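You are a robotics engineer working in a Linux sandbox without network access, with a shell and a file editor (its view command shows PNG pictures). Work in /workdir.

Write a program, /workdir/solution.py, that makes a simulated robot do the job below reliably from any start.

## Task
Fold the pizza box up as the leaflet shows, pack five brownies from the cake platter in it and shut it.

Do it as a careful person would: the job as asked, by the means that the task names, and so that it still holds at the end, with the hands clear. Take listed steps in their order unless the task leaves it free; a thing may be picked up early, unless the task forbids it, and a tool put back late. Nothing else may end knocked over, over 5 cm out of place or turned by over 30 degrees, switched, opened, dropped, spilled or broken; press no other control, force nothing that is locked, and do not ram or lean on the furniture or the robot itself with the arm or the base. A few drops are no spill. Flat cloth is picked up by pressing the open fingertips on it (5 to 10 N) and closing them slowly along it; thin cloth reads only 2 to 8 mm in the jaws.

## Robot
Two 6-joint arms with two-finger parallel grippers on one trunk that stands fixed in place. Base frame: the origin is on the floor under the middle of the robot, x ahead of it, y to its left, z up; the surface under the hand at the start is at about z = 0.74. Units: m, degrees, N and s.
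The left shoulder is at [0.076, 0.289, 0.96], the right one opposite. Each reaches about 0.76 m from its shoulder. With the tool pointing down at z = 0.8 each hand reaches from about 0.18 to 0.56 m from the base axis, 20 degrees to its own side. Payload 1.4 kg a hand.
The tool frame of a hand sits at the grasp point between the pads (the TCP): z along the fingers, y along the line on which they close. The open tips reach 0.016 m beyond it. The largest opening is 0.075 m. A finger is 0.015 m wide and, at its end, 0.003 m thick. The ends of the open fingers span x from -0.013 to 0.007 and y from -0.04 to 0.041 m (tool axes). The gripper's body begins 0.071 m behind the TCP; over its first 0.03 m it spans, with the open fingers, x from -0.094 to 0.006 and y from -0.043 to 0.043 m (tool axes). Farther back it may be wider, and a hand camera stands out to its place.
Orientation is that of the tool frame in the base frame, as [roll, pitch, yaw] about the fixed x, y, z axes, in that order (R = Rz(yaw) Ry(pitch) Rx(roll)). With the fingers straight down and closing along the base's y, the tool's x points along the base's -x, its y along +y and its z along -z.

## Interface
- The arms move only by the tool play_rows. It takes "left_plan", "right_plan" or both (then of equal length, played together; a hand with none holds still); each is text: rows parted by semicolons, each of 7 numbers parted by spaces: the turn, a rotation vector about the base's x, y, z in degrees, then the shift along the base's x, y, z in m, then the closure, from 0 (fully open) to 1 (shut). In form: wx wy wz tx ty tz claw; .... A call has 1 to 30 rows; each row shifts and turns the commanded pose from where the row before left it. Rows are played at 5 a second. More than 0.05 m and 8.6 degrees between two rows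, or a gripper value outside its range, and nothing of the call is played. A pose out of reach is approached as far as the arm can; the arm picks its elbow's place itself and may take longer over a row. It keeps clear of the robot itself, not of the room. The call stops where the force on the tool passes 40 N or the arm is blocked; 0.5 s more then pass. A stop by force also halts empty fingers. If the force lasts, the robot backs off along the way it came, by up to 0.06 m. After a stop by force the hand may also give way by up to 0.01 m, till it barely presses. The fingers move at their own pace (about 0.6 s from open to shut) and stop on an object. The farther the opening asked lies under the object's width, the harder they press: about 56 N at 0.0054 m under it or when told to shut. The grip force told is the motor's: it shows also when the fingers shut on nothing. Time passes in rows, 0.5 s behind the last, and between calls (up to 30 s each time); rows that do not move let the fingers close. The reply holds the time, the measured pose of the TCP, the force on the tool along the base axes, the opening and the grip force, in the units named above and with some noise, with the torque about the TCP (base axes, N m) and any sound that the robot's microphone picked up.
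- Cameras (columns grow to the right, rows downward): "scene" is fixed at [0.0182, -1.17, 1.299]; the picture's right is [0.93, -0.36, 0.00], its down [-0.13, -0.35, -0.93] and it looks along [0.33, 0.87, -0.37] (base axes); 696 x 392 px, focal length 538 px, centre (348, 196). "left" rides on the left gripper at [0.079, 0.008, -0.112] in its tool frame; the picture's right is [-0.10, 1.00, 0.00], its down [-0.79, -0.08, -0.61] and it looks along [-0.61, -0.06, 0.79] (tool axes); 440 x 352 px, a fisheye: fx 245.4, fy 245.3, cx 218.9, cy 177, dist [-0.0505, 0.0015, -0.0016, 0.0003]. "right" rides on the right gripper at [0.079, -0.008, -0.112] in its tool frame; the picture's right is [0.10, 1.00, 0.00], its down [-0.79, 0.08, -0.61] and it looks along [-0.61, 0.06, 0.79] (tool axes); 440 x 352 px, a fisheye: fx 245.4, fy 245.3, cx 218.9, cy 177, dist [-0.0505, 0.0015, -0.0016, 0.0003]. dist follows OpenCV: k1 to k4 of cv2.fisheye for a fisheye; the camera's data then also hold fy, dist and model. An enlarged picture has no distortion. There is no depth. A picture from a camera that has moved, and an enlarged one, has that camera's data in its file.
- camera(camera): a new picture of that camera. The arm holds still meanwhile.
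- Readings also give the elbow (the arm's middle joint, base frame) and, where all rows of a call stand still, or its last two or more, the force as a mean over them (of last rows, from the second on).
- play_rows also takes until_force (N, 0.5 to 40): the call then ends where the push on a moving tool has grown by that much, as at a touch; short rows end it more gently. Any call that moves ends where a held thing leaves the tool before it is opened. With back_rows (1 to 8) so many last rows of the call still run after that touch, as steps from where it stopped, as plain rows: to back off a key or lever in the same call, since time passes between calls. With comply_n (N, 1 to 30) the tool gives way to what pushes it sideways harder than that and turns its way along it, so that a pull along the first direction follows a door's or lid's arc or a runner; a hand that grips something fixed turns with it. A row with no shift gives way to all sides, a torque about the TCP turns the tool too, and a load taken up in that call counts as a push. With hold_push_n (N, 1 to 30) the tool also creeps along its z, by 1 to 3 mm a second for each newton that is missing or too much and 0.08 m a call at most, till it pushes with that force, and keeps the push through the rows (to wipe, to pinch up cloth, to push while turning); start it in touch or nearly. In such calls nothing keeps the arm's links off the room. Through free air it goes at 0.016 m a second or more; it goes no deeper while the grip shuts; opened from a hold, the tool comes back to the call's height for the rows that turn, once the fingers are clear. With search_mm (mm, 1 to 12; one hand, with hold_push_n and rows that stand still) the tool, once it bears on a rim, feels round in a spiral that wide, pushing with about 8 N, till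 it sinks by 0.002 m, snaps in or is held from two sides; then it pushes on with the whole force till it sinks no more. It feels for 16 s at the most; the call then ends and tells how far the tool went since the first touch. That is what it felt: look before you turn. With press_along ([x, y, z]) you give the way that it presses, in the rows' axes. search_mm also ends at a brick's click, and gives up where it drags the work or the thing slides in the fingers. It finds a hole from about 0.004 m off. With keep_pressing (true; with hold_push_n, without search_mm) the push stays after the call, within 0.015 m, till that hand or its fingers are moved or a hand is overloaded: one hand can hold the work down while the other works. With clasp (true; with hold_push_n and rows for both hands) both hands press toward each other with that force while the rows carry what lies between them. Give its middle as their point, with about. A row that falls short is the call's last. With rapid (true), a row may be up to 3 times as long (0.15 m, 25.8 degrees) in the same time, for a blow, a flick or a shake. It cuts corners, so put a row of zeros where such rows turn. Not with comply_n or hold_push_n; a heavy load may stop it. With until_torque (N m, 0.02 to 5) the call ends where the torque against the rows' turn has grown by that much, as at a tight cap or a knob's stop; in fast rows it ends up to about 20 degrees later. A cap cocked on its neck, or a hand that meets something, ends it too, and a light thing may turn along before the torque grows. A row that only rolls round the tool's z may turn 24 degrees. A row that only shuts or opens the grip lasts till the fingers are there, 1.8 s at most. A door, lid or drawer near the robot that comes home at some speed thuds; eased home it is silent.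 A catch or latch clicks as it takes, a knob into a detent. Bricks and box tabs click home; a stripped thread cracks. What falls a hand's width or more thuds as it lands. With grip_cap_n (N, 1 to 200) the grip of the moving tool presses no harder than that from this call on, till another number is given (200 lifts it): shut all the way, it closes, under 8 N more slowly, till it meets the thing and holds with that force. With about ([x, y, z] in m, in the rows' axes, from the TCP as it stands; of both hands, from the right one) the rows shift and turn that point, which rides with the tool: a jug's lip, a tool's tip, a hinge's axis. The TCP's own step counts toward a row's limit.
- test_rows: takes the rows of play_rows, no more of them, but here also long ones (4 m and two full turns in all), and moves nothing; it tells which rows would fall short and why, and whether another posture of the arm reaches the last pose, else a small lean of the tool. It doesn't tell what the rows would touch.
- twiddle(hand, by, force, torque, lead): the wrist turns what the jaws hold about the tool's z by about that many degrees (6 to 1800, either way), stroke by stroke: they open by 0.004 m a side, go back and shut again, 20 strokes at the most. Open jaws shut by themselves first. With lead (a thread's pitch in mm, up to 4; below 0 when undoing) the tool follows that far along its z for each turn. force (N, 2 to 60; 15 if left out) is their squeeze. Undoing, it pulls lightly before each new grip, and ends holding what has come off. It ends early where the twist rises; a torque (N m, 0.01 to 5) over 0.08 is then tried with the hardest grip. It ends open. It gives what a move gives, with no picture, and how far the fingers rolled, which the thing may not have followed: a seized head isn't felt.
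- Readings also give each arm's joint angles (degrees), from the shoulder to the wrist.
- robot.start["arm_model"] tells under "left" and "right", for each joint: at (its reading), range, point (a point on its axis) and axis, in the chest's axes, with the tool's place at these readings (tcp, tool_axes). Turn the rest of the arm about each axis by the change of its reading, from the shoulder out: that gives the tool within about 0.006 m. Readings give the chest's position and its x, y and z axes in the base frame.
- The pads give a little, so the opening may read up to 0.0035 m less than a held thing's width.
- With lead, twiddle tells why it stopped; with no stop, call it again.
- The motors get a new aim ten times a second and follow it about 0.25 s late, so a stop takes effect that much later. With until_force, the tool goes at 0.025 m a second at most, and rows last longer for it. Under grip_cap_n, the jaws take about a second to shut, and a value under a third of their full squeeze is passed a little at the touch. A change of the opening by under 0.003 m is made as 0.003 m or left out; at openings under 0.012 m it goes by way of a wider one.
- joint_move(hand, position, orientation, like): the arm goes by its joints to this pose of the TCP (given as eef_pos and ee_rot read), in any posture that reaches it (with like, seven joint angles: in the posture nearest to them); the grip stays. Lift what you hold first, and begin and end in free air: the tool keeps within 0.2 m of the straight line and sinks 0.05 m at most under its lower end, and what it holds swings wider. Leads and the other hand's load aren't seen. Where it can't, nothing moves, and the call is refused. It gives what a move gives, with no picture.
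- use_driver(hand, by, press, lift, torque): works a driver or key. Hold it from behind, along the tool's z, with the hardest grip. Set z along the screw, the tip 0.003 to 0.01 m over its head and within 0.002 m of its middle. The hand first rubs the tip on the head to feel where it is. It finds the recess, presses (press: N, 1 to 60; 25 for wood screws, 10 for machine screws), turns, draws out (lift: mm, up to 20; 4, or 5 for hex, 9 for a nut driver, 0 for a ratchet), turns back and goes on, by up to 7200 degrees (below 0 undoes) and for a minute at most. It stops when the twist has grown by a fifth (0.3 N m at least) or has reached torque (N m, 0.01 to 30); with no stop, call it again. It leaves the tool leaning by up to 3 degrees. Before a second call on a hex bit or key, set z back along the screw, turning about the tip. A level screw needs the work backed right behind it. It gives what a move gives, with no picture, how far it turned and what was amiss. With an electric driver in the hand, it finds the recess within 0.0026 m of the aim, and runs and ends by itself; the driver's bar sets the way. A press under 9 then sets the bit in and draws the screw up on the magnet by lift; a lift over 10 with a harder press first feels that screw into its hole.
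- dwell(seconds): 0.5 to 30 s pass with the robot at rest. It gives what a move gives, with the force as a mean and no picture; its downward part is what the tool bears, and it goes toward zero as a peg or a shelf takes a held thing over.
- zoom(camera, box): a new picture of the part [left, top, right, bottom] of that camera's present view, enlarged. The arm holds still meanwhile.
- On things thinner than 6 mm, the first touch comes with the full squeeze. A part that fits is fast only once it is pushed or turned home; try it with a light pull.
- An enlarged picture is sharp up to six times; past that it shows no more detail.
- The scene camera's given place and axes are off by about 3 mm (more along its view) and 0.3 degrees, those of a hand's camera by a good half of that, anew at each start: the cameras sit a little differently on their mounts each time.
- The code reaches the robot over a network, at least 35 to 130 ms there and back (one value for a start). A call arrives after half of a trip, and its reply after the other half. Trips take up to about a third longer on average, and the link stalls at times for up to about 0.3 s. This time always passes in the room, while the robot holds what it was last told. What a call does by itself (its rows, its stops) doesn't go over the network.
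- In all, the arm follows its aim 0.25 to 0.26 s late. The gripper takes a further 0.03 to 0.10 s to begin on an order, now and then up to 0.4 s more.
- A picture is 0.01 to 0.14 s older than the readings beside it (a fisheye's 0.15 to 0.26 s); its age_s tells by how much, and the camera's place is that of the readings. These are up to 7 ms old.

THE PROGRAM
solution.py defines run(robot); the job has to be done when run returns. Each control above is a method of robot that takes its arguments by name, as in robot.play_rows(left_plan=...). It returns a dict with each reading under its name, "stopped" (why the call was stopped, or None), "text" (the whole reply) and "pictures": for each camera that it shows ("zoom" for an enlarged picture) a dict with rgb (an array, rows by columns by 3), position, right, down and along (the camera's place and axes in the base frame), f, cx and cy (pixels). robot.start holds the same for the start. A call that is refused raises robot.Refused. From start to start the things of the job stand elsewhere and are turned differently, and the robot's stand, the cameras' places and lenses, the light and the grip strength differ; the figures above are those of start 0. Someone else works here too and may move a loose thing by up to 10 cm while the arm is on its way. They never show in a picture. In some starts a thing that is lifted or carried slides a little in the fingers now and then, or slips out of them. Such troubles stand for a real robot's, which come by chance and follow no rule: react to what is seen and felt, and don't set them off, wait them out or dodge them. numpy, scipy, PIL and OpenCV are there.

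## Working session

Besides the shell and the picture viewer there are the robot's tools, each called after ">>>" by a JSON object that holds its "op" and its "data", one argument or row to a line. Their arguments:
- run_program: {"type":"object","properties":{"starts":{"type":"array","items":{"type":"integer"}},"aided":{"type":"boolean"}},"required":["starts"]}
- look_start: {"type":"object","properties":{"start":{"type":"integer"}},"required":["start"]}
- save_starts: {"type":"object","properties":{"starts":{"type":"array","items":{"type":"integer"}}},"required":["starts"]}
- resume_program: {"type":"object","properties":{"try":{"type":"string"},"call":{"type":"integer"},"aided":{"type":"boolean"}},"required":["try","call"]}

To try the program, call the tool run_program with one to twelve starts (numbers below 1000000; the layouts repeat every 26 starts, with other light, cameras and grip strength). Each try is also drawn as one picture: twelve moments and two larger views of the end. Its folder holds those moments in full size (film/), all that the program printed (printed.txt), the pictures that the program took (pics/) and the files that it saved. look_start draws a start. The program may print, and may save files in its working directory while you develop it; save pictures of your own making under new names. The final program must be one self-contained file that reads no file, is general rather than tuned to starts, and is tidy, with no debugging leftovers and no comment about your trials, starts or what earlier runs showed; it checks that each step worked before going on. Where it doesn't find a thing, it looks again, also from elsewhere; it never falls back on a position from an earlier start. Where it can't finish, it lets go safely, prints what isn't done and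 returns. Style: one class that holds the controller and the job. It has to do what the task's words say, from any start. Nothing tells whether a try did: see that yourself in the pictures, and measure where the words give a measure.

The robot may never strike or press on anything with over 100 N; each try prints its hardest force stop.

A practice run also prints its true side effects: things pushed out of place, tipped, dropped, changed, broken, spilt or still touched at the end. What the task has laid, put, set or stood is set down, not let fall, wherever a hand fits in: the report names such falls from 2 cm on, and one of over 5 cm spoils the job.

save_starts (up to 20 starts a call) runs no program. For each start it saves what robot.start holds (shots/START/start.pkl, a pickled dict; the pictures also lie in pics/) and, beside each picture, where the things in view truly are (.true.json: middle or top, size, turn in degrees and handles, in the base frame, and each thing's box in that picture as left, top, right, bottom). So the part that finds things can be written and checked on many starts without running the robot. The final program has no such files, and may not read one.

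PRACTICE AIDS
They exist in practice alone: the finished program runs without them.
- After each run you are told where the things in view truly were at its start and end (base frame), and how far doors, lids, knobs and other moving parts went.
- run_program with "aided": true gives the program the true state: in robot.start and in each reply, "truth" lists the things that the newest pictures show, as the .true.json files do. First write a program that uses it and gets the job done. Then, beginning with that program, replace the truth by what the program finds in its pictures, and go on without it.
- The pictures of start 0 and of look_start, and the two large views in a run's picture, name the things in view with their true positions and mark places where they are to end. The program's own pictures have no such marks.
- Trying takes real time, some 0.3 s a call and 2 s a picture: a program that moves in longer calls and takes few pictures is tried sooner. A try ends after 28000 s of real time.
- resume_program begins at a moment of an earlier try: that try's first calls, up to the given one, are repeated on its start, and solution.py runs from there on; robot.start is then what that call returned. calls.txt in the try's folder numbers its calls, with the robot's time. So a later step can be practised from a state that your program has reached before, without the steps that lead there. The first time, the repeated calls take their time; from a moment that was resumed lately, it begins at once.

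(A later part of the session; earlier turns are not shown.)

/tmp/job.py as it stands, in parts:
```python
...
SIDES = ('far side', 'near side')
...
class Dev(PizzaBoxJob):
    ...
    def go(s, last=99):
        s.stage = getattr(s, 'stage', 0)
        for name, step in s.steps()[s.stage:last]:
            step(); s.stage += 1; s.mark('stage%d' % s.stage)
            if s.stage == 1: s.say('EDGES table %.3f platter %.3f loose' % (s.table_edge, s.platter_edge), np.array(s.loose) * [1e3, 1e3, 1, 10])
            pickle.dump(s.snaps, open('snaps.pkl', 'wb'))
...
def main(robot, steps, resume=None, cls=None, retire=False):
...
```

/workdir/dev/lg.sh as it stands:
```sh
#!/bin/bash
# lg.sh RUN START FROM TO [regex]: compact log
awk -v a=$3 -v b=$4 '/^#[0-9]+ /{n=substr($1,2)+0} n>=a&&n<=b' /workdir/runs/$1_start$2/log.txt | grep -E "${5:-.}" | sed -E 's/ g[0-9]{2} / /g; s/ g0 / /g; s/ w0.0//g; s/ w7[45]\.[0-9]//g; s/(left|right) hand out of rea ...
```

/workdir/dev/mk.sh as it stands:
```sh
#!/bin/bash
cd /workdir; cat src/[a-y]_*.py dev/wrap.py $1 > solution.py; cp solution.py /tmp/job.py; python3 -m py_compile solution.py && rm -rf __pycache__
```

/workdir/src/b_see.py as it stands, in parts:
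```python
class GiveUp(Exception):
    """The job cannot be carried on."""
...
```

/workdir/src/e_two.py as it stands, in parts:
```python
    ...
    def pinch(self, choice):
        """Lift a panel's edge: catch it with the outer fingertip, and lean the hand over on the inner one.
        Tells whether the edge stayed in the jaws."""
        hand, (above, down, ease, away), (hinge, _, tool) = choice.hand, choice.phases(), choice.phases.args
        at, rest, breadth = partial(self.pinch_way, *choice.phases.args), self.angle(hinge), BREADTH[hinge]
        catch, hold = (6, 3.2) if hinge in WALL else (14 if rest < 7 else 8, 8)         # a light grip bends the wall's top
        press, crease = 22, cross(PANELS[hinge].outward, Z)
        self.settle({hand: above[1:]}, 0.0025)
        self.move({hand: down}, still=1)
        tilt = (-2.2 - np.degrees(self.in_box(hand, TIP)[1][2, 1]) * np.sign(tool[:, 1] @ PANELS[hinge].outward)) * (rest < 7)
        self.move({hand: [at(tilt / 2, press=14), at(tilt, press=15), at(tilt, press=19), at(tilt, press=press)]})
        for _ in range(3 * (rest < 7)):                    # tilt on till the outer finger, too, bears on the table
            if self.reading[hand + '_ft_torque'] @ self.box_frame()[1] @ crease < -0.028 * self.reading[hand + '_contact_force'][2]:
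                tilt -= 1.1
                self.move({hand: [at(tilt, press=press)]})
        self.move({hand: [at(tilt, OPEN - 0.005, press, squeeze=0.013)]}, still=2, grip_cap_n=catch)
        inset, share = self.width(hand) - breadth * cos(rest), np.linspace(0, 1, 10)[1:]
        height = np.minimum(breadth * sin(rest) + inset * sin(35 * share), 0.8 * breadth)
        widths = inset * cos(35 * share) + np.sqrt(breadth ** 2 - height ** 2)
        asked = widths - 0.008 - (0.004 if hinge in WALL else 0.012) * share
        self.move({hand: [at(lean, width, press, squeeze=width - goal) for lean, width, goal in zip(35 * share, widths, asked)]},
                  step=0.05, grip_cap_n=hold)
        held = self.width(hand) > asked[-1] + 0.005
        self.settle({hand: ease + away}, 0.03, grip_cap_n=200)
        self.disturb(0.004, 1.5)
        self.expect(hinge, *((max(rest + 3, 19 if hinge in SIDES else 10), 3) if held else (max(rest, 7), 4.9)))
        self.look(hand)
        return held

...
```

>>> {"op": "run_program", "data": {
  "starts": [7,13,18,23,5,8],
  "aided": true
}}

```text
start 7: the program ran to its end; ended at 227 s after 119 calls; force stops 0; side effects: none; picture: runs/064_start7/film.png
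truly, at the start (base frame, m): pizza box middle [0.446, 0.147, 0.741], turned 180.0 degrees; brownie middle [0.666, -0.022, 0.757], turned -88.0 degrees; pizza box inside top [0.446, 0.145, 0.743], turned 180.0 degrees; brownie middle [0.664, 0.133, 0.757], turned -92.0 degrees; brownie middle [0.666, 0.21, 0.757], turned -87.0 degrees; brownie middle [0.665, -0.1, 0.757], turned -87.0 degrees; brownie middle [0.665, 0.055, 0.757], turned -91.0 degrees; pizza box right front ear middle [0.325, 0.275, 0.741], turned to -0.0 degrees (shut 90.0, open 0.0); pizza box right lid wing middle [0.334, -0.105, 0.741], turned to 0.0 degrees (shut 90.0, open 0.0); pizza box right side middle [0.324, 0.147, 0.741], turned to 0.0 degrees (shut 90.0, open 0.0); pizza box right back ear middle [0.324, 0.021, 0.741], turned to 0.0 degrees (shut 90.0, open 0.0); pizza box front wall middle [0.447, 0.274, 0.741], turned to -0.0 degrees (shut 90.0, open 0.0); pizza box wall top middle [0.447, 0.303, 0.741], turned to -0.0 degrees (shut 90.0, open 0.0); pizza box inner wall middle [0.447, 0.332, 0.741], turned to 0.0 degrees (shut 90.0, open 0.0); pizza box lid middle [0.446, -0.102, 0.741], turned to 0.0 degrees (shut 90.0, open 0.0); pizza box back wall middle [0.446, 0.02, 0.741], turned to -0.0 degrees (shut 90.0, open 0.0)
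truly, at the end (base frame, m): pizza box middle [0.371, -0.007, 0.742], turned 178.0 degrees; brownie middle [0.666, -0.022, 0.757], turned -88.0 degrees; pizza box inside top [0.371, -0.009, 0.743], turned 178.0 degrees; brownie middle [0.664, 0.133, 0.757], turned -92.0 degrees; brownie middle [0.666, 0.21, 0.757], turned -87.0 degrees; brownie middle [0.665, -0.1, 0.757], turned -87.0 degrees; brownie middle [0.665, 0.055, 0.757], turned -91.0 degrees; pizza box left front ear middle [0.479, 0.117, 0.766], turned to -2.5 degrees (shut 90.0, open 0.0); pizza box left side middle [0.474, -0.01, 0.766], turned to 76.5 degrees (shut 90.0, open 0.0); pizza box front wall middle [0.375, 0.12, 0.742], turned to 0.2 degrees (shut 90.0, open 0.0); pizza box wall top middle [0.376, 0.149, 0.742], turned to 0.0 degrees (shut 90.0, open 0.0); pizza box inner wall middle [0.377, 0.177, 0.742], turned to 0.0 degrees (shut 90.0, open 0.0); pizza box left back ear middle [0.471, -0.137, 0.766], turned to -2.6 degrees (shut 90.0, open 0.0); cake platter middle [0.665, 0.055, 0.743], turned -90.0 degrees; pizza box right front ear middle [0.271, 0.123, 0.766], turned to -3.8 degrees (shut 90.0, open 0.0); pizza box right side middle [0.268, -0.004, 0.766], turned to 75.8 degrees (shut 90.0, open 0.0)
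truly, parts that move: pizza box right front ear turns from 90 (shut) to 0 (open) degrees: -0 at the start, -13.5 to -0 on the way, -3.8 at the end; pizza box right lid wing turns from 90 (shut) to 0 (open) degrees: 0 at the start, 0 to 0 on the way, 0 at the end; pizza box right side turns from 90 (shut) to 0 (open) degrees: 0 at the start, 0 to 143.8 on the way, 75.8 at the end; pizza box right back ear turns from 90 (shut) to 0 (open) degrees: 0 at the start, -13.7 to 0 on the way, -4 at the end; pizza box front wall turns from 90 (shut) to 0 (open) degrees: -0 at the start, -0.2 to 0.3 on the way, 0.2 at the end; pizza box wall top turns from 90 (shut) to 0 (open) degrees: -0 at the start, -0 to -0 on the way, 0 at the end; pizza box inner wall turns from 90 (shut) to 0 (open) degrees: 0 at the start, 0 to 0 on the way, 0 at the end; pizza box lid turns from 90 (shut) to 0 (open) degrees: 0 at the start, 0 to 0 on the way, 0 at the end
stage1 #17 t24; stage2 #119 t227; MARK end #119 t227 nFE=-4 nS=76 nBE=-4 fFE=-2 fS=76 fBE=-3;

start 13: the program ran to its end; ended at 343 s after 201 calls; force stops 1, the hardest at 40 N; side effects: none; picture: runs/064_start13/film.png
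truly, at the start (base frame, m): pizza box middle [0.476, -0.11, 0.741], turned 174.0 degrees; brownie middle [0.716, -0.172, 0.757], turned -88.0 degrees; pizza box inside top [0.475, -0.112, 0.743], turned 174.0 degrees; brownie middle [0.714, -0.017, 0.757], turned -92.0 degrees; brownie middle [0.715, -0.25, 0.757], turned -87.0 degrees; brownie middle [0.716, 0.06, 0.757], turned -87.0 degrees; brownie middle [0.715, -0.095, 0.757], turned -91.0 degrees; pizza box right back ear middle [0.342, -0.224, 0.741], turned to 0.0 degrees (shut 90.0, open 0.0); pizza box right side middle [0.354, -0.098, 0.741], turned to 0.0 degrees (shut 90.0, open 0.0); pizza box right lid wing middle [0.339, -0.351, 0.741], turned to 0.0 degrees (shut 90.0, open 0.0); pizza box back wall middle [0.463, -0.237, 0.741], turned to -0.0 degrees (shut 90.0, open 0.0); pizza box right front ear middle [0.367, 0.029, 0.741], turned to -0.0 degrees (shut 90.0, open 0.0); pizza box lid middle [0.451, -0.358, 0.741], turned to 0.0 degrees (shut 90.0, open 0.0); pizza box inner wall middle [0.494, 0.074, 0.741], turned to 0.0 degrees (shut 90.0, open 0.0); pizza box wall top middle [0.491, 0.045, 0.741], turned to -0.0 degrees (shut 90.0, open 0.0); pizza box front wall middle [0.488, 0.017, 0.741], turned to -0.0 degrees (shut 90.0, open 0.0)
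truly, at the end (base frame, m): pizza box middle [0.381, -0.005, 0.742], turned 179.0 degrees; brownie middle [0.716, -0.172, 0.757], turned -88.0 degrees; pizza box inside top [0.381, -0.007, 0.743], turned 179.0 degrees; brownie middle [0.714, -0.017, 0.757], turned -92.0 degrees; brownie middle [0.715, -0.25, 0.757], turned -87.0 degrees; brownie middle [0.716, 0.06, 0.757], turned -87.0 degrees; brownie middle [0.715, -0.095, 0.757], turned -91.0 degrees; pizza box left side middle [0.484, -0.006, 0.766], turned to 75.9 degrees (shut 90.0, open 0.0); pizza box left front ear middle [0.486, 0.121, 0.766], turned to -1.0 degrees (shut 90.0, open 0.0); pizza box left back ear middle [0.483, -0.133, 0.766], turned to -1.0 degrees (shut 90.0, open 0.0); pizza box front wall middle [0.382, 0.122, 0.742], turned to 0.2 degrees (shut 90.0, open 0.0); pizza box wall top middle [0.383, 0.151, 0.742], turned to 0.0 degrees (shut 90.0, open 0.0); pizza box inner wall middle [0.383, 0.18, 0.742], turned to -0.0 degrees (shut 90.0, open 0.0); pizza box back wall middle [0.38, -0.132, 0.741], turned to -0.0 degrees (shut 90.0, open 0.0); pizza box right side middle [0.278, -0.004, 0.766], turned to 74.9 degrees (shut 90.0, open 0.0); pizza box right front ear middle [0.279, 0.124, 0.766], turned to -1.0 degrees (shut 90.0, open 0.0)
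truly, parts that move: pizza box right back ear turns from 90 (shut) to 0 (open) degrees: 0 at the start, -10.6 to 0.1 on the way, -1 at the end; pizza box right side turns from 90 (shut) to 0 (open) degrees: 0 at the start, 0 to 141.8 on the way, 74.9 at the end; pizza box right lid wing turns from 90 (shut) to 0 (open) degrees: 0 at the start, 0 to 0 on the way, 0 at the end; pizza box back wall turns from 90 (shut) to 0 (open) degrees: -0 at the start, -0 to 1 on the way, -0 at the end; pizza box right front ear turns from 90 (shut) to 0 (open) degrees: -0 at the start, -10.4 to -0 on the way, -1 at the end; pizza box lid turns from 90 (shut) to 0 (open) degrees: 0 at the start, -0.1 to 0 on the way, -0 at the end; pizza box inner wall turns from 90 (shut) to 0 (open) degrees: 0 at the start, 0 to 0 on the way, -0 at the end; pizza box wall top turns from 90 (shut) to 0 (open) degrees: -0 at the start, -0 to -0 on the way, 0 at the end
stage1 #17 t21; stage2 #201 t343; MARK end #201 t343 nS=75 fS=76;

start 18: the program ran to its end; ended at 269 s after 149 calls; force stops 0; side effects: none; picture: runs/064_start18/film.png
truly, at the start (base frame, m): pizza box middle [0.406, 0.026, 0.741], turned 170.0 degrees; brownie middle [0.61, -0.141, 0.757], turned -87.0 degrees; pizza box inside top [0.406, 0.024, 0.743], turned 170.0 degrees; brownie middle [0.61, 0.014, 0.757], turned -91.0 degrees; brownie middle [0.611, 0.169, 0.757], turned -87.0 degrees; brownie middle [0.609, 0.092, 0.757], turned -92.0 degrees; brownie middle [0.611, -0.063, 0.757], turned -88.0 degrees; pizza box right front ear middle [0.307, 0.172, 0.741], turned to -0.0 degrees (shut 90.0, open 0.0); pizza box lid middle [0.364, -0.22, 0.741], turned to 0.0 degrees (shut 90.0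, open 0.0); pizza box back wall middle [0.385, -0.1, 0.741], turned to -0.0 degrees (shut 90.0, open 0.0); pizza box right side middle [0.286, 0.046, 0.741], turned to 0.0 degrees (shut 90.0, open 0.0); pizza box front wall middle [0.428, 0.151, 0.741], turned to -0.0 degrees (shut 90.0, open 0.0); pizza box right lid wing middle [0.253, -0.205, 0.741], turned to 0.0 degrees (shut 90.0, open 0.0); pizza box right back ear middle [0.265, -0.079, 0.741], turned to 0.0 degrees (shut 90.0, open 0.0); pizza box wall top middle [0.433, 0.18, 0.741], turned to -0.0 degrees (shut 90.0, open 0.0); pizza box left lid wing middle [0.474, -0.242, 0.741], turned to 0.0 degrees (shut 90.0, open 0.0)
truly, at the end (base frame, m): pizza box middle [0.379, -0.011, 0.742], turned 178.0 degrees; brownie middle [0.61, -0.141, 0.757], turned -87.0 degrees; pizza box inside top [0.379, -0.012, 0.743], turned 178.0 degrees; brownie middle [0.61, 0.014, 0.757], turned -91.0 degrees; brownie middle [0.611, 0.169, 0.757], turned -87.0 degrees; brownie middle [0.609, 0.092, 0.757], turned -92.0 degrees; brownie middle [0.611, -0.063, 0.757], turned -88.0 degrees; pizza box left side middle [0.482, -0.014, 0.767], turned to 77.1 degrees (shut 90.0, open 0.0); pizza box left front ear middle [0.486, 0.113, 0.766], turned to -1.1 degrees (shut 90.0, open 0.0); pizza box front wall middle [0.384, 0.117, 0.742], turned to 0.6 degrees (shut 90.0, open 0.0); cake platter middle [0.61, 0.014, 0.743], turned -90.0 degrees; pizza box wall top middle [0.385, 0.145, 0.742], turned to -0.0 degrees (shut 90.0, open 0.0); pizza box left back ear middle [0.478, -0.141, 0.766], turned to -1.1 degrees (shut 90.0, open 0.0); pizza box inner wall middle [0.385, 0.174, 0.742], turned to -0.0 degrees (shut 90.0,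 open 0.0); pizza box right side middle [0.277, -0.007, 0.766], turned to 75.4 degrees (shut 90.0, open 0.0); pizza box back wall middle [0.375, -0.138, 0.742], turned to -0.0 degrees (shut 90.0, open 0.0)
truly, parts that move: pizza box right front ear turns from 90 (shut) to 0 (open) degrees: -0 at the start, -13.1 to -0 on the way, -3.1 at the end; pizza box lid turns from 90 (shut) to 0 (open) degrees: 0 at the start, -0.1 to 0 on the way, 0 at the end; pizza box back wall turns from 90 (shut) to 0 (open) degrees: -0 at the start, -1.5 to 1 on the way, -0 at the end; pizza box right side turns from 90 (shut) to 0 (open) degrees: 0 at the start, 0 to 143.5 on the way, 75.4 at the end; pizza box front wall turns from 90 (shut) to 0 (open) degrees: -0 at the start, -0 to 1.2 on the way, 0.6 at the end; pizza box right lid wing turns from 90 (shut) to 0 (open) degrees: 0 at the start, 0 to 0 on the way, 0 at the end; pizza box right back ear turns from 90 (shut) to 0 (open) degrees: 0 at the start, -13.2 to 0 on the way, -3.2 at the end; pizza box wall top turns from 90 (shut) to 0 (open) degrees: -0 at the start, -0 to -0 on the way, -0 at the end
stage1 #17 t22; stage2 #149 t269; MARK end #149 t269 nFE=-3 nS=75 nBE=-3 fS=77;

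start 23: the program ran to its end; ended at 273 s after 142 calls; force stops 1, the hardest at 40 N; side effects: none; picture: runs/064_start23/film.png
truly, at the start (base frame, m): pizza box middle [0.452, 0.036, 0.741], turned 173.0 degrees; brownie middle [0.664, 0.133, 0.757], turned -92.0 degrees; pizza box inside top [0.451, 0.034, 0.743], turned 173.0 degrees; brownie middle [0.665, 0.055, 0.757], turned -91.0 degrees; brownie middle [0.666, -0.022, 0.757], turned -88.0 degrees; brownie middle [0.666, 0.21, 0.757], turned -87.0 degrees; brownie middle [0.665, -0.1, 0.757], turned -87.0 degrees; pizza box right front ear middle [0.345, 0.176, 0.741], turned to -0.0 degrees (shut 90.0, open 0.0); pizza box right back ear middle [0.316, -0.076, 0.741], turned to 0.0 degrees (shut 90.0, open 0.0); pizza box right side middle [0.33, 0.05, 0.741], turned to 0.0 degrees (shut 90.0, open 0.0); pizza box right lid wing middle [0.311, -0.202, 0.741], turned to 0.0 degrees (shut 90.0, open 0.0); pizza box front wall middle [0.466, 0.162, 0.741], turned to -0.0 degrees (shut 90.0, open 0.0); pizza box wall top middle [0.47, 0.191, 0.741], turned to -0.0 degrees (shut 90.0, open 0.0); pizza box inner wall middle [0.473, 0.219, 0.741], turned to 0.0 degrees (shut 90.0, open 0.0); pizza box back wall middle [0.437, -0.091, 0.741], turned to -0.0 degrees (shut 90.0, open 0.0); pizza box lid middle [0.423, -0.212, 0.741], turned to 0.0 degrees (shut 90.0, open 0.0)
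truly, at the end (base frame, m): pizza box middle [0.373, -0.004, 0.742], turned 179.0 degrees; brownie middle [0.664, 0.133, 0.757], turned -92.0 degrees; pizza box inside top [0.373, -0.005, 0.743], turned 179.0 degrees; brownie middle [0.665, 0.055, 0.757], turned -91.0 degrees; brownie middle [0.666, -0.022, 0.757], turned -88.0 degrees; brownie middle [0.666, 0.21, 0.757], turned -87.0 degrees; brownie middle [0.665, -0.1, 0.757], turned -87.0 degrees; pizza box left side middle [0.475, -0.005, 0.766], turned to 76.3 degrees (shut 90.0, open 0.0); pizza box left front ear middle [0.478, 0.122, 0.766], turned to -1.1 degrees (shut 90.0, open 0.0); pizza box left back ear middle [0.474, -0.132, 0.766], turned to -1.0 degrees (shut 90.0, open 0.0); pizza box front wall middle [0.375, 0.123, 0.742], turned to 0.1 degrees (shut 90.0, open 0.0); pizza box back wall middle [0.371, -0.131, 0.742], turned to -0.0 degrees (shut 90.0, open 0.0); pizza box wall top middle [0.375, 0.152, 0.742], turned to -0.0 degrees (shut 90.0, open 0.0); pizza box right side middle [0.27, -0.002, 0.766], turned to 75.7 degrees (shut 90.0, open 0.0); cake platter middle [0.665, 0.055, 0.743], turned -90.0 degrees; pizza box inner wall middle [0.376, 0.181, 0.742], turned to 0.0 degrees (shut 90.0, open 0.0)
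truly, parts that move: pizza box right front ear turns from 90 (shut) to 0 (open) degrees: -0 at the start, -13.2 to -0 on the way, -3.6 at the end; pizza box right back ear turns from 90 (shut) to 0 (open) degrees: 0 at the start, -13.3 to 0 on the way, -3.8 at the end; pizza box right side turns from 90 (shut) to 0 (open) degrees: 0 at the start, 0 to 143.6 on the way, 75.7 at the end; pizza box right lid wing turns from 90 (shut) to 0 (open) degrees: 0 at the start, 0 to 0 on the way, 0 at the end; pizza box front wall turns from 90 (shut) to 0 (open) degrees: -0 at the start, -0 to 0.4 on the way, 0.1 at the end; pizza box wall top turns from 90 (shut) to 0 (open) degrees: -0 at the start, -0 to -0 on the way, -0 at the end; pizza box inner wall turns from 90 (shut) to 0 (open) degrees: 0 at the start, 0 to 0 on the way, 0 at the end; pizza box back wall turns from 90 (shut) to 0 (open) degrees: -0 at the start, -0.6 to 0.5 on the way, -0 at the end
stage1 #17 t24; stage2 #142 t273; MARK end #142 t273 nFE=-4 nBE=-4 nS=76 fS=76;

start 5: the program ran to its end; ended at 180 s after 103 calls; force stops 0; side effects: none; picture: runs/064_start5/film.png
truly, at the start (base frame, m): pizza box middle [0.426, -0.003, 0.741], turned -179.0 degrees; brownie middle [0.616, 0.11, 0.757], turned -87.0 degrees; pizza box inside top [0.426, -0.005, 0.743], turned -179.0 degrees; brownie middle [0.616, -0.122, 0.757], turned -88.0 degrees; brownie middle [0.615, -0.2, 0.757], turned -87.0 degrees; brownie middle [0.614, 0.033, 0.757], turned -92.0 degrees; brownie middle [0.615, -0.045, 0.757], turned -91.0 degrees; pizza box right back ear middle [0.307, -0.133, 0.741], turned to 0.0 degrees (shut 90.0, open 0.0); pizza box right front ear middle [0.3, 0.121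, 0.741], turned to -0.0 degrees (shut 90.0, open 0.0); pizza box right lid wing middle [0.32, -0.259, 0.741], turned to 0.0 degrees (shut 90.0, open 0.0); pizza box right side middle [0.303, -0.006, 0.741], turned to 0.0 degrees (shut 90.0, open 0.0); pizza box back wall middle [0.429, -0.13, 0.741], turned to -0.0 degrees (shut 90.0, open 0.0); pizza box lid middle [0.432, -0.252, 0.741], turned to 0.0 degrees (shut 90.0, open 0.0); pizza box front wall middle [0.422, 0.124, 0.741], turned to -0.0 degrees (shut 90.0, open 0.0); pizza box wall top middle [0.422, 0.153, 0.741], turned to -0.0 degrees (shut 90.0, open 0.0); pizza box inner wall middle [0.421, 0.181, 0.741], turned to 0.0 degrees (shut 90.0, open 0.0)
truly, at the end (base frame, m): pizza box middle [0.381, 0.002, 0.742], turned -180.0 degrees; brownie middle [0.617, 0.11, 0.757], turned -86.0 degrees; pizza box inside top [0.381, 0.0, 0.743], turned -180.0 degrees; brownie middle [0.62, -0.122, 0.757], turned -87.0 degrees; brownie middle [0.62, -0.2, 0.757], turned -86.0 degrees; brownie middle [0.616, 0.033, 0.757], turned -91.0 degrees; brownie middle [0.618, -0.045, 0.757], turned -90.0 degrees; pizza box left side middle [0.484, 0.003, 0.766], turned to 76.0 degrees (shut 90.0, open 0.0); pizza box left front ear middle [0.484, 0.13, 0.766], turned to -2.7 degrees (shut 90.0, open 0.0); pizza box left back ear middle [0.486, -0.124, 0.766], turned to -2.9 degrees (shut 90.0, open 0.0); cake platter middle [0.618, -0.045, 0.743], turned -89.0 degrees; pizza box front wall middle [0.38, 0.129, 0.741], turned to 0.0 degrees (shut 90.0, open 0.0); pizza box back wall middle [0.382, -0.125, 0.742], turned to -0.0 degrees (shut 90.0, open 0.0); pizza box wall top middle [0.38, 0.158, 0.742], turned to 0.0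 degrees (shut 90.0, open 0.0); pizza box right side middle [0.278, 0.002, 0.766], turned to 75.0 degrees (shut 90.0, open 0.0); pizza box inner wall middle [0.38, 0.187, 0.742], turned to 0.0 degrees (shut 90.0, open 0.0)
truly, parts that move: pizza box right back ear turns from 90 (shut) to 0 (open) degrees: 0 at the start, -11.2 to 0 on the way, -1 at the end; pizza box right front ear turns from 90 (shut) to 0 (open) degrees: -0 at the start, -11 to -0 on the way, -1 at the end; pizza box right lid wing turns from 90 (shut) to 0 (open) degrees: 0 at the start, 0 to 0.5 on the way, 0.5 at the end; pizza box right side turns from 90 (shut) to 0 (open) degrees: 0 at the start, 0 to 142.2 on the way, 75 at the end; pizza box back wall turns from 90 (shut) to 0 (open) degrees: -0 at the start, -0.4 to 0.4 on the way, -0 at the end; pizza box lid turns from 90 (shut) to 0 (open) degrees: 0 at the start, 0 to 0 on the way, 0 at the end; pizza box front wall turns from 90 (shut) to 0 (open) degrees: -0 at the start, -0 to 0.1 on the way, 0 at the end; pizza box wall top turns from 90 (shut) to 0 (open) degrees: -0 at the start, -0 to -0 on the way, 0 at the end
stage1 #17 t22; stage2 #103 t180; MARK end #103 t180 nS=75 fFE=-3 fS=76 fBE=-3;

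start 8: the program ran to its end; ended at 167 s after 100 calls; force stops 1, the hardest at 40 N; side effects: none; picture: runs/064_start8/film.png
truly, at the start (base frame, m): pizza box middle [0.287, -0.085, 0.741], turned 171.0 degrees; brownie middle [0.514, -0.017, 0.757], turned -92.0 degrees; pizza box inside top [0.286, -0.087, 0.743], turned 171.0 degrees; brownie middle [0.515, -0.095, 0.757], turned -91.0 degrees; brownie middle [0.516, 0.06, 0.757], turned -87.0 degrees; brownie middle [0.516, -0.172, 0.757], turned -88.0 degrees; brownie middle [0.515, -0.25, 0.757], turned -87.0 degrees; pizza box wall top middle [0.311, 0.069, 0.741], turned to -0.0 degrees (shut 90.0, open 0.0); pizza box front wall middle [0.306, 0.04, 0.741], turned to -0.0 degrees (shut 90.0, open 0.0); pizza box inner wall middle [0.315, 0.097, 0.741], turned to 0.0 degrees (shut 90.0, open 0.0); pizza box right front ear middle [0.186, 0.06, 0.741], turned to -0.0 degrees (shut 90.0, open 0.0); pizza box left front ear middle [0.427, 0.022, 0.741], turned to -0.0 degrees (shut 90.0, open 0.0); pizza box right side middle [0.166, -0.066, 0.741], turned to 0.0 degrees (shut 90.0, open 0.0); pizza box back wall middle [0.267, -0.211, 0.741], turned to -0.0 degrees (shut 90.0, open 0.0); pizza box left side middle [0.407, -0.104, 0.741], turned to 0.0 degrees (shut 90.0, open 0.0); pizza box left back ear middle [0.387, -0.23, 0.741], turned to 0.0 degrees (shut 90.0, open 0.0)
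truly, at the end (base frame, m): pizza box middle [0.345, 0.0, 0.742], turned 174.0 degrees; brownie middle [0.514, -0.017, 0.757], turned -92.0 degrees; pizza box inside top [0.345, -0.002, 0.743], turned 174.0 degrees; brownie middle [0.515, -0.095, 0.757], turned -91.0 degrees; brownie middle [0.516, 0.06, 0.757], turned -87.0 degrees; brownie middle [0.516, -0.172, 0.757], turned -88.0 degrees; brownie middle [0.515, -0.25, 0.757], turned -87.0 degrees; pizza box right side middle [0.243, 0.01, 0.766], turned to 76.3 degrees (shut 90.0, open 0.0); pizza box right front ear middle [0.254, 0.137, 0.766], turned to -3.5 degrees (shut 90.0, open 0.0); pizza box front wall middle [0.358, 0.126, 0.742], turned to 0.9 degrees (shut 90.0, open 0.0); pizza box wall top middle [0.361, 0.155, 0.742], turned to -0.0 degrees (shut 90.0, open 0.0); pizza box inner wall middle [0.364, 0.183, 0.743], turned to 0.0 degrees (shut 90.0, open 0.0); pizza box right back ear middle [0.229, -0.116, 0.766], turned to -3.6 degrees (shut 90.0, open 0.0); pizza box left side middle [0.447, -0.011, 0.766], turned to 76.0 degrees (shut 90.0, open 0.0); pizza box left front ear middle [0.462, 0.116, 0.766], turned to -4.0 degrees (shut 90.0, open 0.0); pizza box back wall middle [0.332, -0.127, 0.741], turned to -0.0 degrees (shut 90.0, open 0.0)
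truly, parts that move: pizza box wall top turns from 90 (shut) to 0 (open) degrees: -0 at the start, -0 to -0 on the way, -0 at the end; pizza box front wall turns from 90 (shut) to 0 (open) degrees: -0 at the start, -0 to 0.9 on the way, 0.9 at the end; pizza box inner wall turns from 90 (shut) to 0 (open) degrees: 0 at the start, 0 to 0 on the way, 0 at the end; pizza box right front ear turns from 90 (shut) to 0 (open) degrees: -0 at the start, -13.2 to 0.1 on the way, -3.5 at the end; pizza box left front ear turns from 90 (shut) to 0 (open) degrees: -0 at the start, -13.6 to -0 on the way, -4 at the end; pizza box right side turns from 90 (shut) to 0 (open) degrees: 0 at the start, 0 to 143.6 on the way, 76.3 at the end; pizza box back wall turns from 90 (shut) to 0 (open) degrees: -0 at the start, -1.1 to 0.6 on the way, -0 at the end; pizza box left side turns from 90 (shut) to 0 (open) degrees: 0 at the start, 0 to 143.9 on the way, 76 at the end
stage1 #19 t23; stage2 #100 t167; MARK end #100 t167 nFE=-4 fFE=-4 nS=76 fS=76 fBE=-4;
```

```bash
cd /workdir; sed -i 's/o\[:260\]/o[:420]/' dev/pst.py; python3 dev/pst.py 064; grep -c FAIL runs/064_*/log.txt | tr '\n' ' '; W=125 dev/lg.sh 064 13 45 110 'pinch|twist|grip' | grep -v "F-\?[0-3],-\?[0-3],-\?[0-3] $" | head -40
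```

```text
064/13  D nr@497/-71 z0 w72,47>0 nr@494/-70 z0 w70,44>0 nr@494/-67 z18 w45,75>1 nr@492/-68 z0 w72,47>1 nr@490/-69 z0 w69,44>0 nr@489/-71 z0 w67,41>0 D nr@492/-69 z0 w67,43>5 D nr@495/-70 z-1 w68,50>18 T fl@379/+68 z-3 w66,43>5 fl@378/+34 z-2 w69,44>7 fl@367/+34 z-2 w69,54>16 T OKt343
064/18  nl@405/+69 z-1 w66,44>0 nl@404/+34 z-1 w65,41>1 nl@402/+36 z-1 w66,43>1 nl@400/+35 z-1 w66,42>4 nl@398/+35 z-2 w64,41>6 nl@400/+34 z-1 w68,59>21 T fr@377/-70 z5 w66,41>4 fr@378/-68 z5 w64,41>5 fr@376/-69 z5 w66,47>14 T OKt269
064/23  nl@450/+69 z1 w66,42>0 nl@449/+69 z1 w66,43>0 nl@448/+70 z1 w65,43>0 nl@447/+71 z1 w64,42>3 nl@447/+71 z1 w66,60>21 T fr@371/-67 z2 w63,44>7 fr@367/-67 z3 w66,41>12 fr@353/-69 z4 w64,44>17 fl@346/+67 z6 w62,52>17 T OKt273
064/5  nr@424/-70 z4 w68,44>1 nr@422/-70 z3 w68,49>12 T fl@377/+69 z1 w70,48>7 fl@370/+71 z0 w67,44>17 fl@358/+69 z2 w68,49>24 T OKt180
064/7  nl@445/-1 z1 w67,45>1 nl@445/+0 z0 w66,42>9 nl@450/+1 z0 w65,52>23 T fr@371/-67 z5 w64,40>2 fl@371/+69 z2 w64,40>5 fl@366/+69 z2 w64,42>10 fl@361/+70 z4 w66,51>18 T OKt227
064/8  fr@289/+0 z1 w67,41>5 fr@287/+2 z1 w66,54>20 T nr@346/+72 z4 w69,46>6 nr@353/+72 z3 w68,55>22 T OKt167
runs/064_start13/log.txt:0 runs/064_start18/log.txt:0 runs/064_start23/log.txt:0 runs/064_start5/log.txt:0 runs/064_start7/log.txt:0 runs/064_start8/log.txt:1 #45 pinch |r -121,-73,0 F1,1,16 
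#46 pinch |r -121,-73,-0 g1 F1,0,16 
#47 pinch |r -121,-73,-1 g1 F1,-0,15 
#48 pinch B495,-95,-7.0 |r -119,-74,0 w69.8 F-3,-0,19 
#49 pinch B494,-95,-7.0 |r -106,-76,17 w44.2 F-4,-1,20 
#51 pinch SEE r ok 0.92 131 est 494,-98,-6.9 
#56 pinch |r -117,-70,3 F-0,0,15 
#57 pinch |r -118,-71,2 F1,0,23 
#58 pinch |r -118,-70,1 F1,1,20 
#59 pinch |r -118,-71,1 F1,-0,21 
#60 pinch |r -119,-71,-0 F1,0,20 
#61 pinch B492,-95,-7.0 |r -117,-71,0 w70.4 F-5,1,23 
#62 pinch nS=1 |r -104,-74,18 w45.2 F-5,-2,18 
#63 pinch B494,-94,-8.0 |r -109,-69,27 F3,0,0 OOR 4 0.006
#65 pinch SEE r ok 0.95 147 est 495,-97,-7.2 nS~5(1)±4
#70 pinch |r -117,-71,3 F-1,-1,0 ol passed its limit at 40 N (the readings are from after the stop); the commanded pose is no
#71 pinch |r -118,-70,2 F1,-3,22 
#72 pinch |r -118,-69,0 F0,1,22 
#73 pinch |r -118,-70,-0 F1,0,22 
#74 pinch |r -118,-69,-1 F1,1,21 
#75 pinch B492,-94,-8.0 |r -117,-70,-0 w72.0 F-3,0,24 
#76 pinch B492,-93,-7.0 |r -103,-72,18 w47.2 F-4,-1,19 
#78 pinch SEE r ok 0.96 146 est 494,-96,-7.2 nS~7(1)±5
#82 pinch |r -117,-69,4 F-1,2,19 
#83 pinch |r -119,-70,2 F1,-1,22 
#84 pinch |r -119,-70,1 F1,1,23 
#85 pinch |r -120,-70,-0 F0,-0,22 
#86 pinch |r -120,-71,-1 F1,-1,22 
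#87 pinch B491,-93,-8.0 |r -117,-71,0 w68.8 F-4,1,24 
#88 pinch B490,-93,-8.0 nS=0 |r -104,-73,18 w44.2 F-4,-0,19 
#90 pinch SEE r ok 0.95 146 est 492,-95,-7.4 nS~5(0)±4
#94 pinch |r -118,-68,3 F-0,-0,16 
#95 pinch |r -120,-69,2 F0,-1,23 
#96 pinch |r -119,-69,1 F0,1,23 
#97 pinch |r -120,-69,0 F-0,0,22 
#98 pinch |r -119,-69,-0 F1,1,24 
#99 pinch B489,-93,-8.0 |r -116,-70,-0 w67.4 F-2,2,25 
#100 pinch |r -103,-71,16 w41.2 F-4,-1,18 
#102 pinch SEE r ok 0.94 144 est 490,-95,-7.4 nS~6(0)±4
```

```bash
cd /workdir; sed -i 's/(14 if rest < 7 else 8, 8)         #/(18, 20)         #/' src/e_two.py; cat > /tmp/x3.py <<'E'
class Exp(Dev):
    def twist_side(s, side, then):
        if side == SIDES[::1 if s.table_edge < 0.205 else -1][1]: raise GiveUp('enough')
        super().twist_side(side, then)
def run(robot): main(robot, lambda j: j.go(2), cls=Exp)
E
dev/mk.sh /tmp/x3.py
```

```text
(no output)
```

>>> {"op": "run_program", "data": {
  "starts": [7,13,18,23],
  "aided": true
}}

```text
start 7: the program ran to its end; ended at 141 s after 72 calls; force stops 1, the hardest at 40 N; side effects: none; picture: runs/065_start7/film.png
truly, at the start (base frame, m): pizza box middle [0.446, 0.147, 0.741], turned 180.0 degrees; brownie middle [0.666, -0.022, 0.757], turned -88.0 degrees; pizza box inside top [0.446, 0.145, 0.743], turned 180.0 degrees; brownie middle [0.664, 0.133, 0.757], turned -92.0 degrees; brownie middle [0.666, 0.21, 0.757], turned -87.0 degrees; brownie middle [0.665, -0.1, 0.757], turned -87.0 degrees; brownie middle [0.665, 0.055, 0.757], turned -91.0 degrees; pizza box right front ear middle [0.325, 0.275, 0.741], turned to -0.0 degrees (shut 90.0, open 0.0); pizza box right lid wing middle [0.334, -0.105, 0.741], turned to 0.0 degrees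 (shut 90.0, open 0.0); pizza box right side middle [0.324, 0.147, 0.741], turned to 0.0 degrees (shut 90.0, open 0.0); pizza box right back ear middle [0.324, 0.021, 0.741], turned to 0.0 degrees (shut 90.0, open 0.0); pizza box front wall middle [0.447, 0.274, 0.741], turned to -0.0 degrees (shut 90.0, open 0.0); pizza box wall top middle [0.447, 0.303, 0.741], turned to -0.0 degrees (shut 90.0, open 0.0); pizza box inner wall middle [0.447, 0.332, 0.741], turned to 0.0 degrees (shut 90.0, open 0.0); pizza box lid middle [0.446, -0.102, 0.741], turned to 0.0 degrees (shut 90.0, open 0.0); pizza box back wall middle [0.446, 0.02, 0.741], turned to -0.0 degrees (shut 90.0, open 0.0)
truly, at the end (base frame, m): pizza box middle [0.362, -0.008, 0.742], turned -180.0 degrees; brownie middle [0.666, -0.022, 0.757], turned -88.0 degrees; pizza box inside top [0.362, -0.01, 0.743], turned -180.0 degrees; brownie middle [0.664, 0.133, 0.757], turned -92.0 degrees; brownie middle [0.666, 0.21, 0.757], turned -87.0 degrees; brownie middle [0.665, -0.1, 0.757], turned -87.0 degrees; brownie middle [0.665, 0.055, 0.757], turned -91.0 degrees; pizza box left front ear middle [0.483, 0.12, 0.747], turned to 0.2 degrees (shut 90.0, open 0.0); pizza box left side middle [0.484, -0.008, 0.747], turned to 12.5 degrees (shut 90.0, open 0.0); pizza box front wall middle [0.362, 0.119, 0.742], turned to 0.1 degrees (shut 90.0, open 0.0); pizza box wall top middle [0.362, 0.148, 0.742], turned to 0.0 degrees (shut 90.0, open 0.0); pizza box inner wall middle [0.362, 0.176, 0.742], turned to 0.0 degrees (shut 90.0, open 0.0); cake platter middle [0.665, 0.055, 0.743], turned -90.0 degrees; pizza box left back ear middle [0.484, -0.135, 0.747], turned to 0.6 degrees (shut 90.0, open 0.0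); pizza box right side middle [0.259, -0.008, 0.766], turned to 76.0 degrees (shut 90.0, open 0.0); pizza box right front ear middle [0.257, 0.119, 0.766], turned to -4.0 degrees (shut 90.0, open 0.0)
truly, parts that move: pizza box right front ear turns from 90 (shut) to 0 (open) degrees: -0 at the start, -13.9 to -0 on the way, -4 at the end; pizza box right lid wing turns from 90 (shut) to 0 (open) degrees: 0 at the start, 0 to 0 on the way, 0 at the end; pizza box right side turns from 90 (shut) to 0 (open) degrees: 0 at the start, 0 to 144 on the way, 76 at the end; pizza box right back ear turns from 90 (shut) to 0 (open) degrees: 0 at the start, -14.1 to 0 on the way, -4.2 at the end; pizza box front wall turns from 90 (shut) to 0 (open) degrees: -0 at the start, -0.2 to 0.1 on the way, 0.1 at the end; pizza box wall top turns from 90 (shut) to 0 (open) degrees: -0 at the start, -0 to -0 on the way, 0 at the end; pizza box inner wall turns from 90 (shut) to 0 (open) degrees: 0 at the start, 0 to 0 on the way, 0 at the end; pizza box lid turns from 90 (shut) to 0 (open) degrees: 0 at the start, -0.1 to 0 on the way, -0 at the end
stage1 #17 t25; GIVEUP enough
MARK end #72 t140 nFE=-4 nS=76 nBE=-4 fS=12;

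start 13: the program ran to its end; ended at 227 s after 127 calls; force stops 2, the hardest at 40 N; side effects: none; picture: runs/065_start13/film.png
truly, at the start (base frame, m): pizza box middle [0.476, -0.11, 0.741], turned 174.0 degrees; brownie middle [0.716, -0.172, 0.757], turned -88.0 degrees; pizza box inside top [0.475, -0.112, 0.743], turned 174.0 degrees; brownie middle [0.714, -0.017, 0.757], turned -92.0 degrees; brownie middle [0.715, -0.25, 0.757], turned -87.0 degrees; brownie middle [0.716, 0.06, 0.757], turned -87.0 degrees; brownie middle [0.715, -0.095, 0.757], turned -91.0 degrees; pizza box right back ear middle [0.342, -0.224, 0.741], turned to 0.0 degrees (shut 90.0, open 0.0); pizza box right side middle [0.354, -0.098, 0.741], turned to 0.0 degrees (shut 90.0, open 0.0); pizza box right lid wing middle [0.339, -0.351, 0.741], turned to 0.0 degrees (shut 90.0, open 0.0); pizza box back wall middle [0.463, -0.237, 0.741], turned to -0.0 degrees (shut 90.0, open 0.0); pizza box right front ear middle [0.367, 0.029, 0.741], turned to -0.0 degrees (shut 90.0, open 0.0); pizza box lid middle [0.451, -0.358, 0.741], turned to 0.0 degrees (shut 90.0, open 0.0); pizza box inner wall middle [0.494, 0.074, 0.741], turned to 0.0 degrees (shut 90.0, open 0.0); pizza box wall top middle [0.491, 0.045, 0.741], turned to -0.0 degrees (shut 90.0, open 0.0); pizza box front wall middle [0.488, 0.017, 0.741], turned to -0.0 degrees (shut 90.0, open 0.0)
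truly, at the end (base frame, m): pizza box middle [0.34, 0.035, 0.742], turned -177.0 degrees; brownie middle [0.716, -0.172, 0.757], turned -88.0 degrees; pizza box inside top [0.34, 0.033, 0.743], turned -177.0 degrees; brownie middle [0.714, -0.017, 0.757], turned -92.0 degrees; brownie middle [0.715, -0.25, 0.757], turned -87.0 degrees; brownie middle [0.716, 0.06, 0.757], turned -87.0 degrees; brownie middle [0.715, -0.095, 0.757], turned -91.0 degrees; pizza box left side middle [0.46, 0.041, 0.751], turned to 22.2 degrees (shut 90.0, open 0.0); pizza box left front ear middle [0.453, 0.168, 0.751], turned to 0.2 degrees (shut 90.0, open 0.0); pizza box left back ear middle [0.467, -0.086, 0.751], turned to 0.1 degrees (shut 90.0, open 0.0); pizza box front wall middle [0.333, 0.162, 0.742], turned to 0.1 degrees (shut 90.0, open 0.0); pizza box back wall middle [0.347, -0.092, 0.741], turned to -0.0 degrees (shut 90.0, open 0.0); pizza box wall top middle [0.332, 0.191, 0.742], turned to -0.0 degrees (shut 90.0, open 0.0); pizza box right side middle [0.237, 0.029, 0.766], turned to 74.9 degrees (shut 90.0, open 0.0); pizza box inner wall middle [0.33, 0.219, 0.742], turned to -0.0 degrees (shut 90.0, open 0.0); pizza box lid flap middle [0.359, -0.332, 0.742], turned to 0.0 degrees (shut 90.0, open 0.0)
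truly, parts that move: pizza box right back ear turns from 90 (shut) to 0 (open) degrees: 0 at the start, -12.1 to 0 on the way, -1.5 at the end; pizza box right side turns from 90 (shut) to 0 (open) degrees: 0 at the start, 0 to 142.8 on the way, 74.9 at the end; pizza box right lid wing turns from 90 (shut) to 0 (open) degrees: 0 at the start, 0 to 0 on the way, 0 at the end; pizza box back wall turns from 90 (shut) to 0 (open) degrees: -0 at the start, -0.3 to 0.8 on the way, -0 at the end; pizza box right front ear turns from 90 (shut) to 0 (open) degrees: -0 at the start, -11.9 to -0 on the way, -1.3 at the end; pizza box lid turns from 90 (shut) to 0 (open) degrees: 0 at the start, -0.1 to 0 on the way, -0 at the end; pizza box inner wall turns from 90 (shut) to 0 (open) degrees: 0 at the start, 0 to 0 on the way, -0 at the end; pizza box wall top turns from 90 (shut) to 0 (open) degrees: -0 at the start, -0 to -0 on the way, -0 at the end
stage1 #17 t21; GIVEUP enough
MARK end #127 t227 nS=75 fS=22;

start 18: the program ran to its end; ended at 151 s after 84 calls; force stops 0; side effects: none; picture: runs/065_start18/film.png
truly, at the start (base frame, m): pizza box middle [0.406, 0.026, 0.741], turned 170.0 degrees; brownie middle [0.61, -0.141, 0.757], turned -87.0 degrees; pizza box inside top [0.406, 0.024, 0.743], turned 170.0 degrees; brownie middle [0.61, 0.014, 0.757], turned -91.0 degrees; brownie middle [0.611, 0.169, 0.757], turned -87.0 degrees; brownie middle [0.609, 0.092, 0.757], turned -92.0 degrees; brownie middle [0.611, -0.063, 0.757], turned -88.0 degrees; pizza box right front ear middle [0.307, 0.172, 0.741], turned to -0.0 degrees (shut 90.0, open 0.0); pizza box lid middle [0.364, -0.22, 0.741], turned to 0.0 degrees (shut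 90.0, open 0.0); pizza box back wall middle [0.385, -0.1, 0.741], turned to -0.0 degrees (shut 90.0, open 0.0); pizza box right side middle [0.286, 0.046, 0.741], turned to 0.0 degrees (shut 90.0, open 0.0); pizza box front wall middle [0.428, 0.151, 0.741], turned to -0.0 degrees (shut 90.0, open 0.0); pizza box right lid wing middle [0.253, -0.205, 0.741], turned to 0.0 degrees (shut 90.0, open 0.0); pizza box right back ear middle [0.265, -0.079, 0.741], turned to 0.0 degrees (shut 90.0, open 0.0); pizza box wall top middle [0.433, 0.18, 0.741], turned to -0.0 degrees (shut 90.0, open 0.0); pizza box left lid wing middle [0.474, -0.242, 0.741], turned to 0.0 degrees (shut 90.0, open 0.0)
truly, at the end (base frame, m): pizza box middle [0.368, -0.011, 0.741], turned 179.0 degrees; brownie middle [0.61, -0.141, 0.757], turned -87.0 degrees; pizza box inside top [0.368, -0.013, 0.743], turned 179.0 degrees; brownie middle [0.61, 0.014, 0.757], turned -91.0 degrees; brownie middle [0.611, 0.169, 0.757], turned -87.0 degrees; brownie middle [0.609, 0.092, 0.757], turned -92.0 degrees; brownie middle [0.611, -0.063, 0.757], turned -88.0 degrees; pizza box left back ear middle [0.484, -0.141, 0.753], turned to 1.0 degrees (shut 90.0, open 0.0); pizza box left side middle [0.487, -0.014, 0.753], turned to 25.9 degrees (shut 90.0, open 0.0); pizza box back wall middle [0.365, -0.139, 0.742], turned to 0.0 degrees (shut 90.0, open 0.0); cake platter middle [0.61, 0.014, 0.743], turned -90.0 degrees; pizza box left lid wing middle [0.473, -0.267, 0.742], turned to 0.8 degrees (shut 90.0, open 0.0); pizza box left front ear middle [0.491, 0.113, 0.753], turned to 0.0 degrees (shut 90.0, open 0.0); pizza box lid middle [0.361, -0.261, 0.742], turned to -0.1 degrees (shut 90.0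, open 0.0); pizza box right back ear middle [0.261, -0.135, 0.766], turned to -2.4 degrees (shut 90.0, open 0.0); pizza box right side middle [0.265, -0.009, 0.766], turned to 75.5 degrees (shut 90.0, open 0.0)
truly, parts that move: pizza box right front ear turns from 90 (shut) to 0 (open) degrees: -0 at the start, -12.3 to -0 on the way, -2.2 at the end; pizza box lid turns from 90 (shut) to 0 (open) degrees: 0 at the start, -0.1 to 0 on the way, -0.1 at the end; pizza box back wall turns from 90 (shut) to 0 (open) degrees: -0 at the start, -0 to 0.9 on the way, 0 at the end; pizza box right side turns from 90 (shut) to 0 (open) degrees: 0 at the start, 0 to 143.1 on the way, 75.5 at the end; pizza box front wall turns from 90 (shut) to 0 (open) degrees: -0 at the start, -0 to 0.2 on the way, 0.1 at the end; pizza box right lid wing turns from 90 (shut) to 0 (open) degrees: 0 at the start, 0 to 0 on the way, 0 at the end; pizza box right back ear turns from 90 (shut) to 0 (open) degrees: 0 at the start, -12.4 to 0 on the way, -2.4 at the end; pizza box wall top turns from 90 (shut) to 0 (open) degrees: -0 at the start, -0 to -0 on the way, -0 at the end
stage1 #17 t22; GIVEUP enough
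MARK end #84 t151 nFE=-2 nS=76 nBE=-2 fS=26;

start 23: the program ran to its end; ended at 328 s after 164 calls; force stops 1, the hardest at 40 N; side effects: none; picture: runs/065_start23/film.png
truly, at the start (base frame, m): pizza box middle [0.452, 0.036, 0.741], turned 173.0 degrees; brownie middle [0.664, 0.133, 0.757], turned -92.0 degrees; pizza box inside top [0.451, 0.034, 0.743], turned 173.0 degrees; brownie middle [0.665, 0.055, 0.757], turned -91.0 degrees; brownie middle [0.666, -0.022, 0.757], turned -88.0 degrees; brownie middle [0.666, 0.21, 0.757], turned -87.0 degrees; brownie middle [0.665, -0.1, 0.757], turned -87.0 degrees; pizza box right front ear middle [0.345, 0.176, 0.741], turned to -0.0 degrees (shut 90.0, open 0.0); pizza box right back ear middle [0.316, -0.076, 0.741], turned to 0.0 degrees (shut 90.0, open 0.0); pizza box right side middle [0.33, 0.05, 0.741], turned to 0.0 degrees (shut 90.0, open 0.0); pizza box right lid wing middle [0.311, -0.202, 0.741], turned to 0.0 degrees (shut 90.0, open 0.0); pizza box front wall middle [0.466, 0.162, 0.741], turned to -0.0 degrees (shut 90.0, open 0.0); pizza box wall top middle [0.47, 0.191, 0.741], turned to -0.0 degrees (shut 90.0, open 0.0); pizza box inner wall middle [0.473, 0.219, 0.741], turned to 0.0 degrees (shut 90.0, open 0.0); pizza box back wall middle [0.437, -0.091, 0.741], turned to -0.0 degrees (shut 90.0, open 0.0); pizza box lid middle [0.423, -0.212, 0.741], turned to 0.0 degrees (shut 90.0, open 0.0)
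truly, at the end (base frame, m): pizza box middle [0.337, -0.006, 0.741], turned -178.0 degrees; brownie middle [0.664, 0.133, 0.757], turned -92.0 degrees; pizza box inside top [0.337, -0.007, 0.743], turned -178.0 degrees; brownie middle [0.665, 0.055, 0.757], turned -91.0 degrees; brownie middle [0.666, -0.022, 0.757], turned -88.0 degrees; brownie middle [0.666, 0.21, 0.757], turned -87.0 degrees; brownie middle [0.665, -0.1, 0.757], turned -87.0 degrees; pizza box left side middle [0.459, -0.001, 0.745], turned to 8.8 degrees (shut 90.0, open 0.0); pizza box left front ear middle [0.454, 0.126, 0.745], turned to -0.0 degrees (shut 90.0, open 0.0); pizza box front wall middle [0.333, 0.121, 0.742], turned to 0.1 degrees (shut 90.0, open 0.0); pizza box left back ear middle [0.463, -0.128, 0.745], turned to 0.2 degrees (shut 90.0, open 0.0); pizza box wall top middle [0.332, 0.15, 0.742], turned to -0.1 degrees (shut 90.0, open 0.0); pizza box inner wall middle [0.33, 0.179, 0.742], turned to -0.0 degrees (shut 90.0, open 0.0); pizza box back wall middle [0.342, -0.133, 0.741], turned to 0.0 degrees (shut 90.0, open 0.0); cake platter middle [0.665, 0.055, 0.743], turned -90.0 degrees; pizza box right side middle [0.234, -0.009, 0.766], turned to 75.4 degrees (shut 90.0, open 0.0)
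truly, parts that move: pizza box right front ear turns from 90 (shut) to 0 (open) degrees: -0 at the start, -12.7 to -0 on the way, -3.1 at the end; pizza box right back ear turns from 90 (shut) to 0 (open) degrees: 0 at the start, -12.8 to 0 on the way, -3.3 at the end; pizza box right side turns from 90 (shut) to 0 (open) degrees: 0 at the start, 0 to 143.3 on the way, 75.4 at the end; pizza box right lid wing turns from 90 (shut) to 0 (open) degrees: 0 at the start, 0 to 0 on the way, 0 at the end; pizza box front wall turns from 90 (shut) to 0 (open) degrees: -0 at the start, -0 to 0.6 on the way, 0.1 at the end; pizza box wall top turns from 90 (shut) to 0 (open) degrees: -0 at the start, -0.1 to -0 on the way, -0.1 at the end; pizza box inner wall turns from 90 (shut) to 0 (open) degrees: 0 at the start, 0 to 0 on the way, -0 at the end; pizza box back wall turns from 90 (shut) to 0 (open) degrees: -0 at the start, -0.1 to 0.5 on the way, 0 at the end
stage1 #17 t24; GIVEUP the far side does not stay up
MARK end #164 t328 nFE=-3 nBE=-3 nS=75 fS=9;
```

```bash
cd /workdir; python3 dev/pst.py 065
```

```text
065/13  D nr@493/-69 z1 w70,46>0 nr@492/-70 z0 w68,45>0 nr@493/-70 z0 w68,53>20 T fl@376/+69 z-4 w64,44>5 fl@372/+33 z-3 w67,42>5 fl@366/+34 z-3 w67,42>12 fl@354/+35 z-2 w67,46>16 fl@340/-2 z-1 w68,48>22
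065/18  nl@406/+69 z-1 w68,54>18 T fl@374/+70 z-7 w61,40>0 fr@376/-72 z9 w64,40>5 fr@375/-68 z8 w65,42>15 fr@368/-68 z7 w70,52>26
065/23  nl@451/+69 z1 w65,41>4 nl@451/+69 z1 w65,43>4 nl@457/+71 z1 w64,46>15 nl@464/+70 z2 w66,46>20 T fr@366/-67 z3 w64,42>6 fr@362/-69 z3 w64,40>6 fl@358/+72 z5 w68,44>7 fl@355/+71 z5 w71,44>7 fl@352/+69 z5 w70,46>7 fl@350/+71 z5 w70,43>7 fl@346/+68 z6 w69,46>8 fl@342/+32 z5 w69,45>8 fl@337/+32 z3 w65,41>9
065/7  nl@446/-1 z1 w67,42>18 nl@453/+0 z3 w65,50>27 T fr@368/-70 z5 w64,44>12 fl@362/+68 z5 w68,56>12
```

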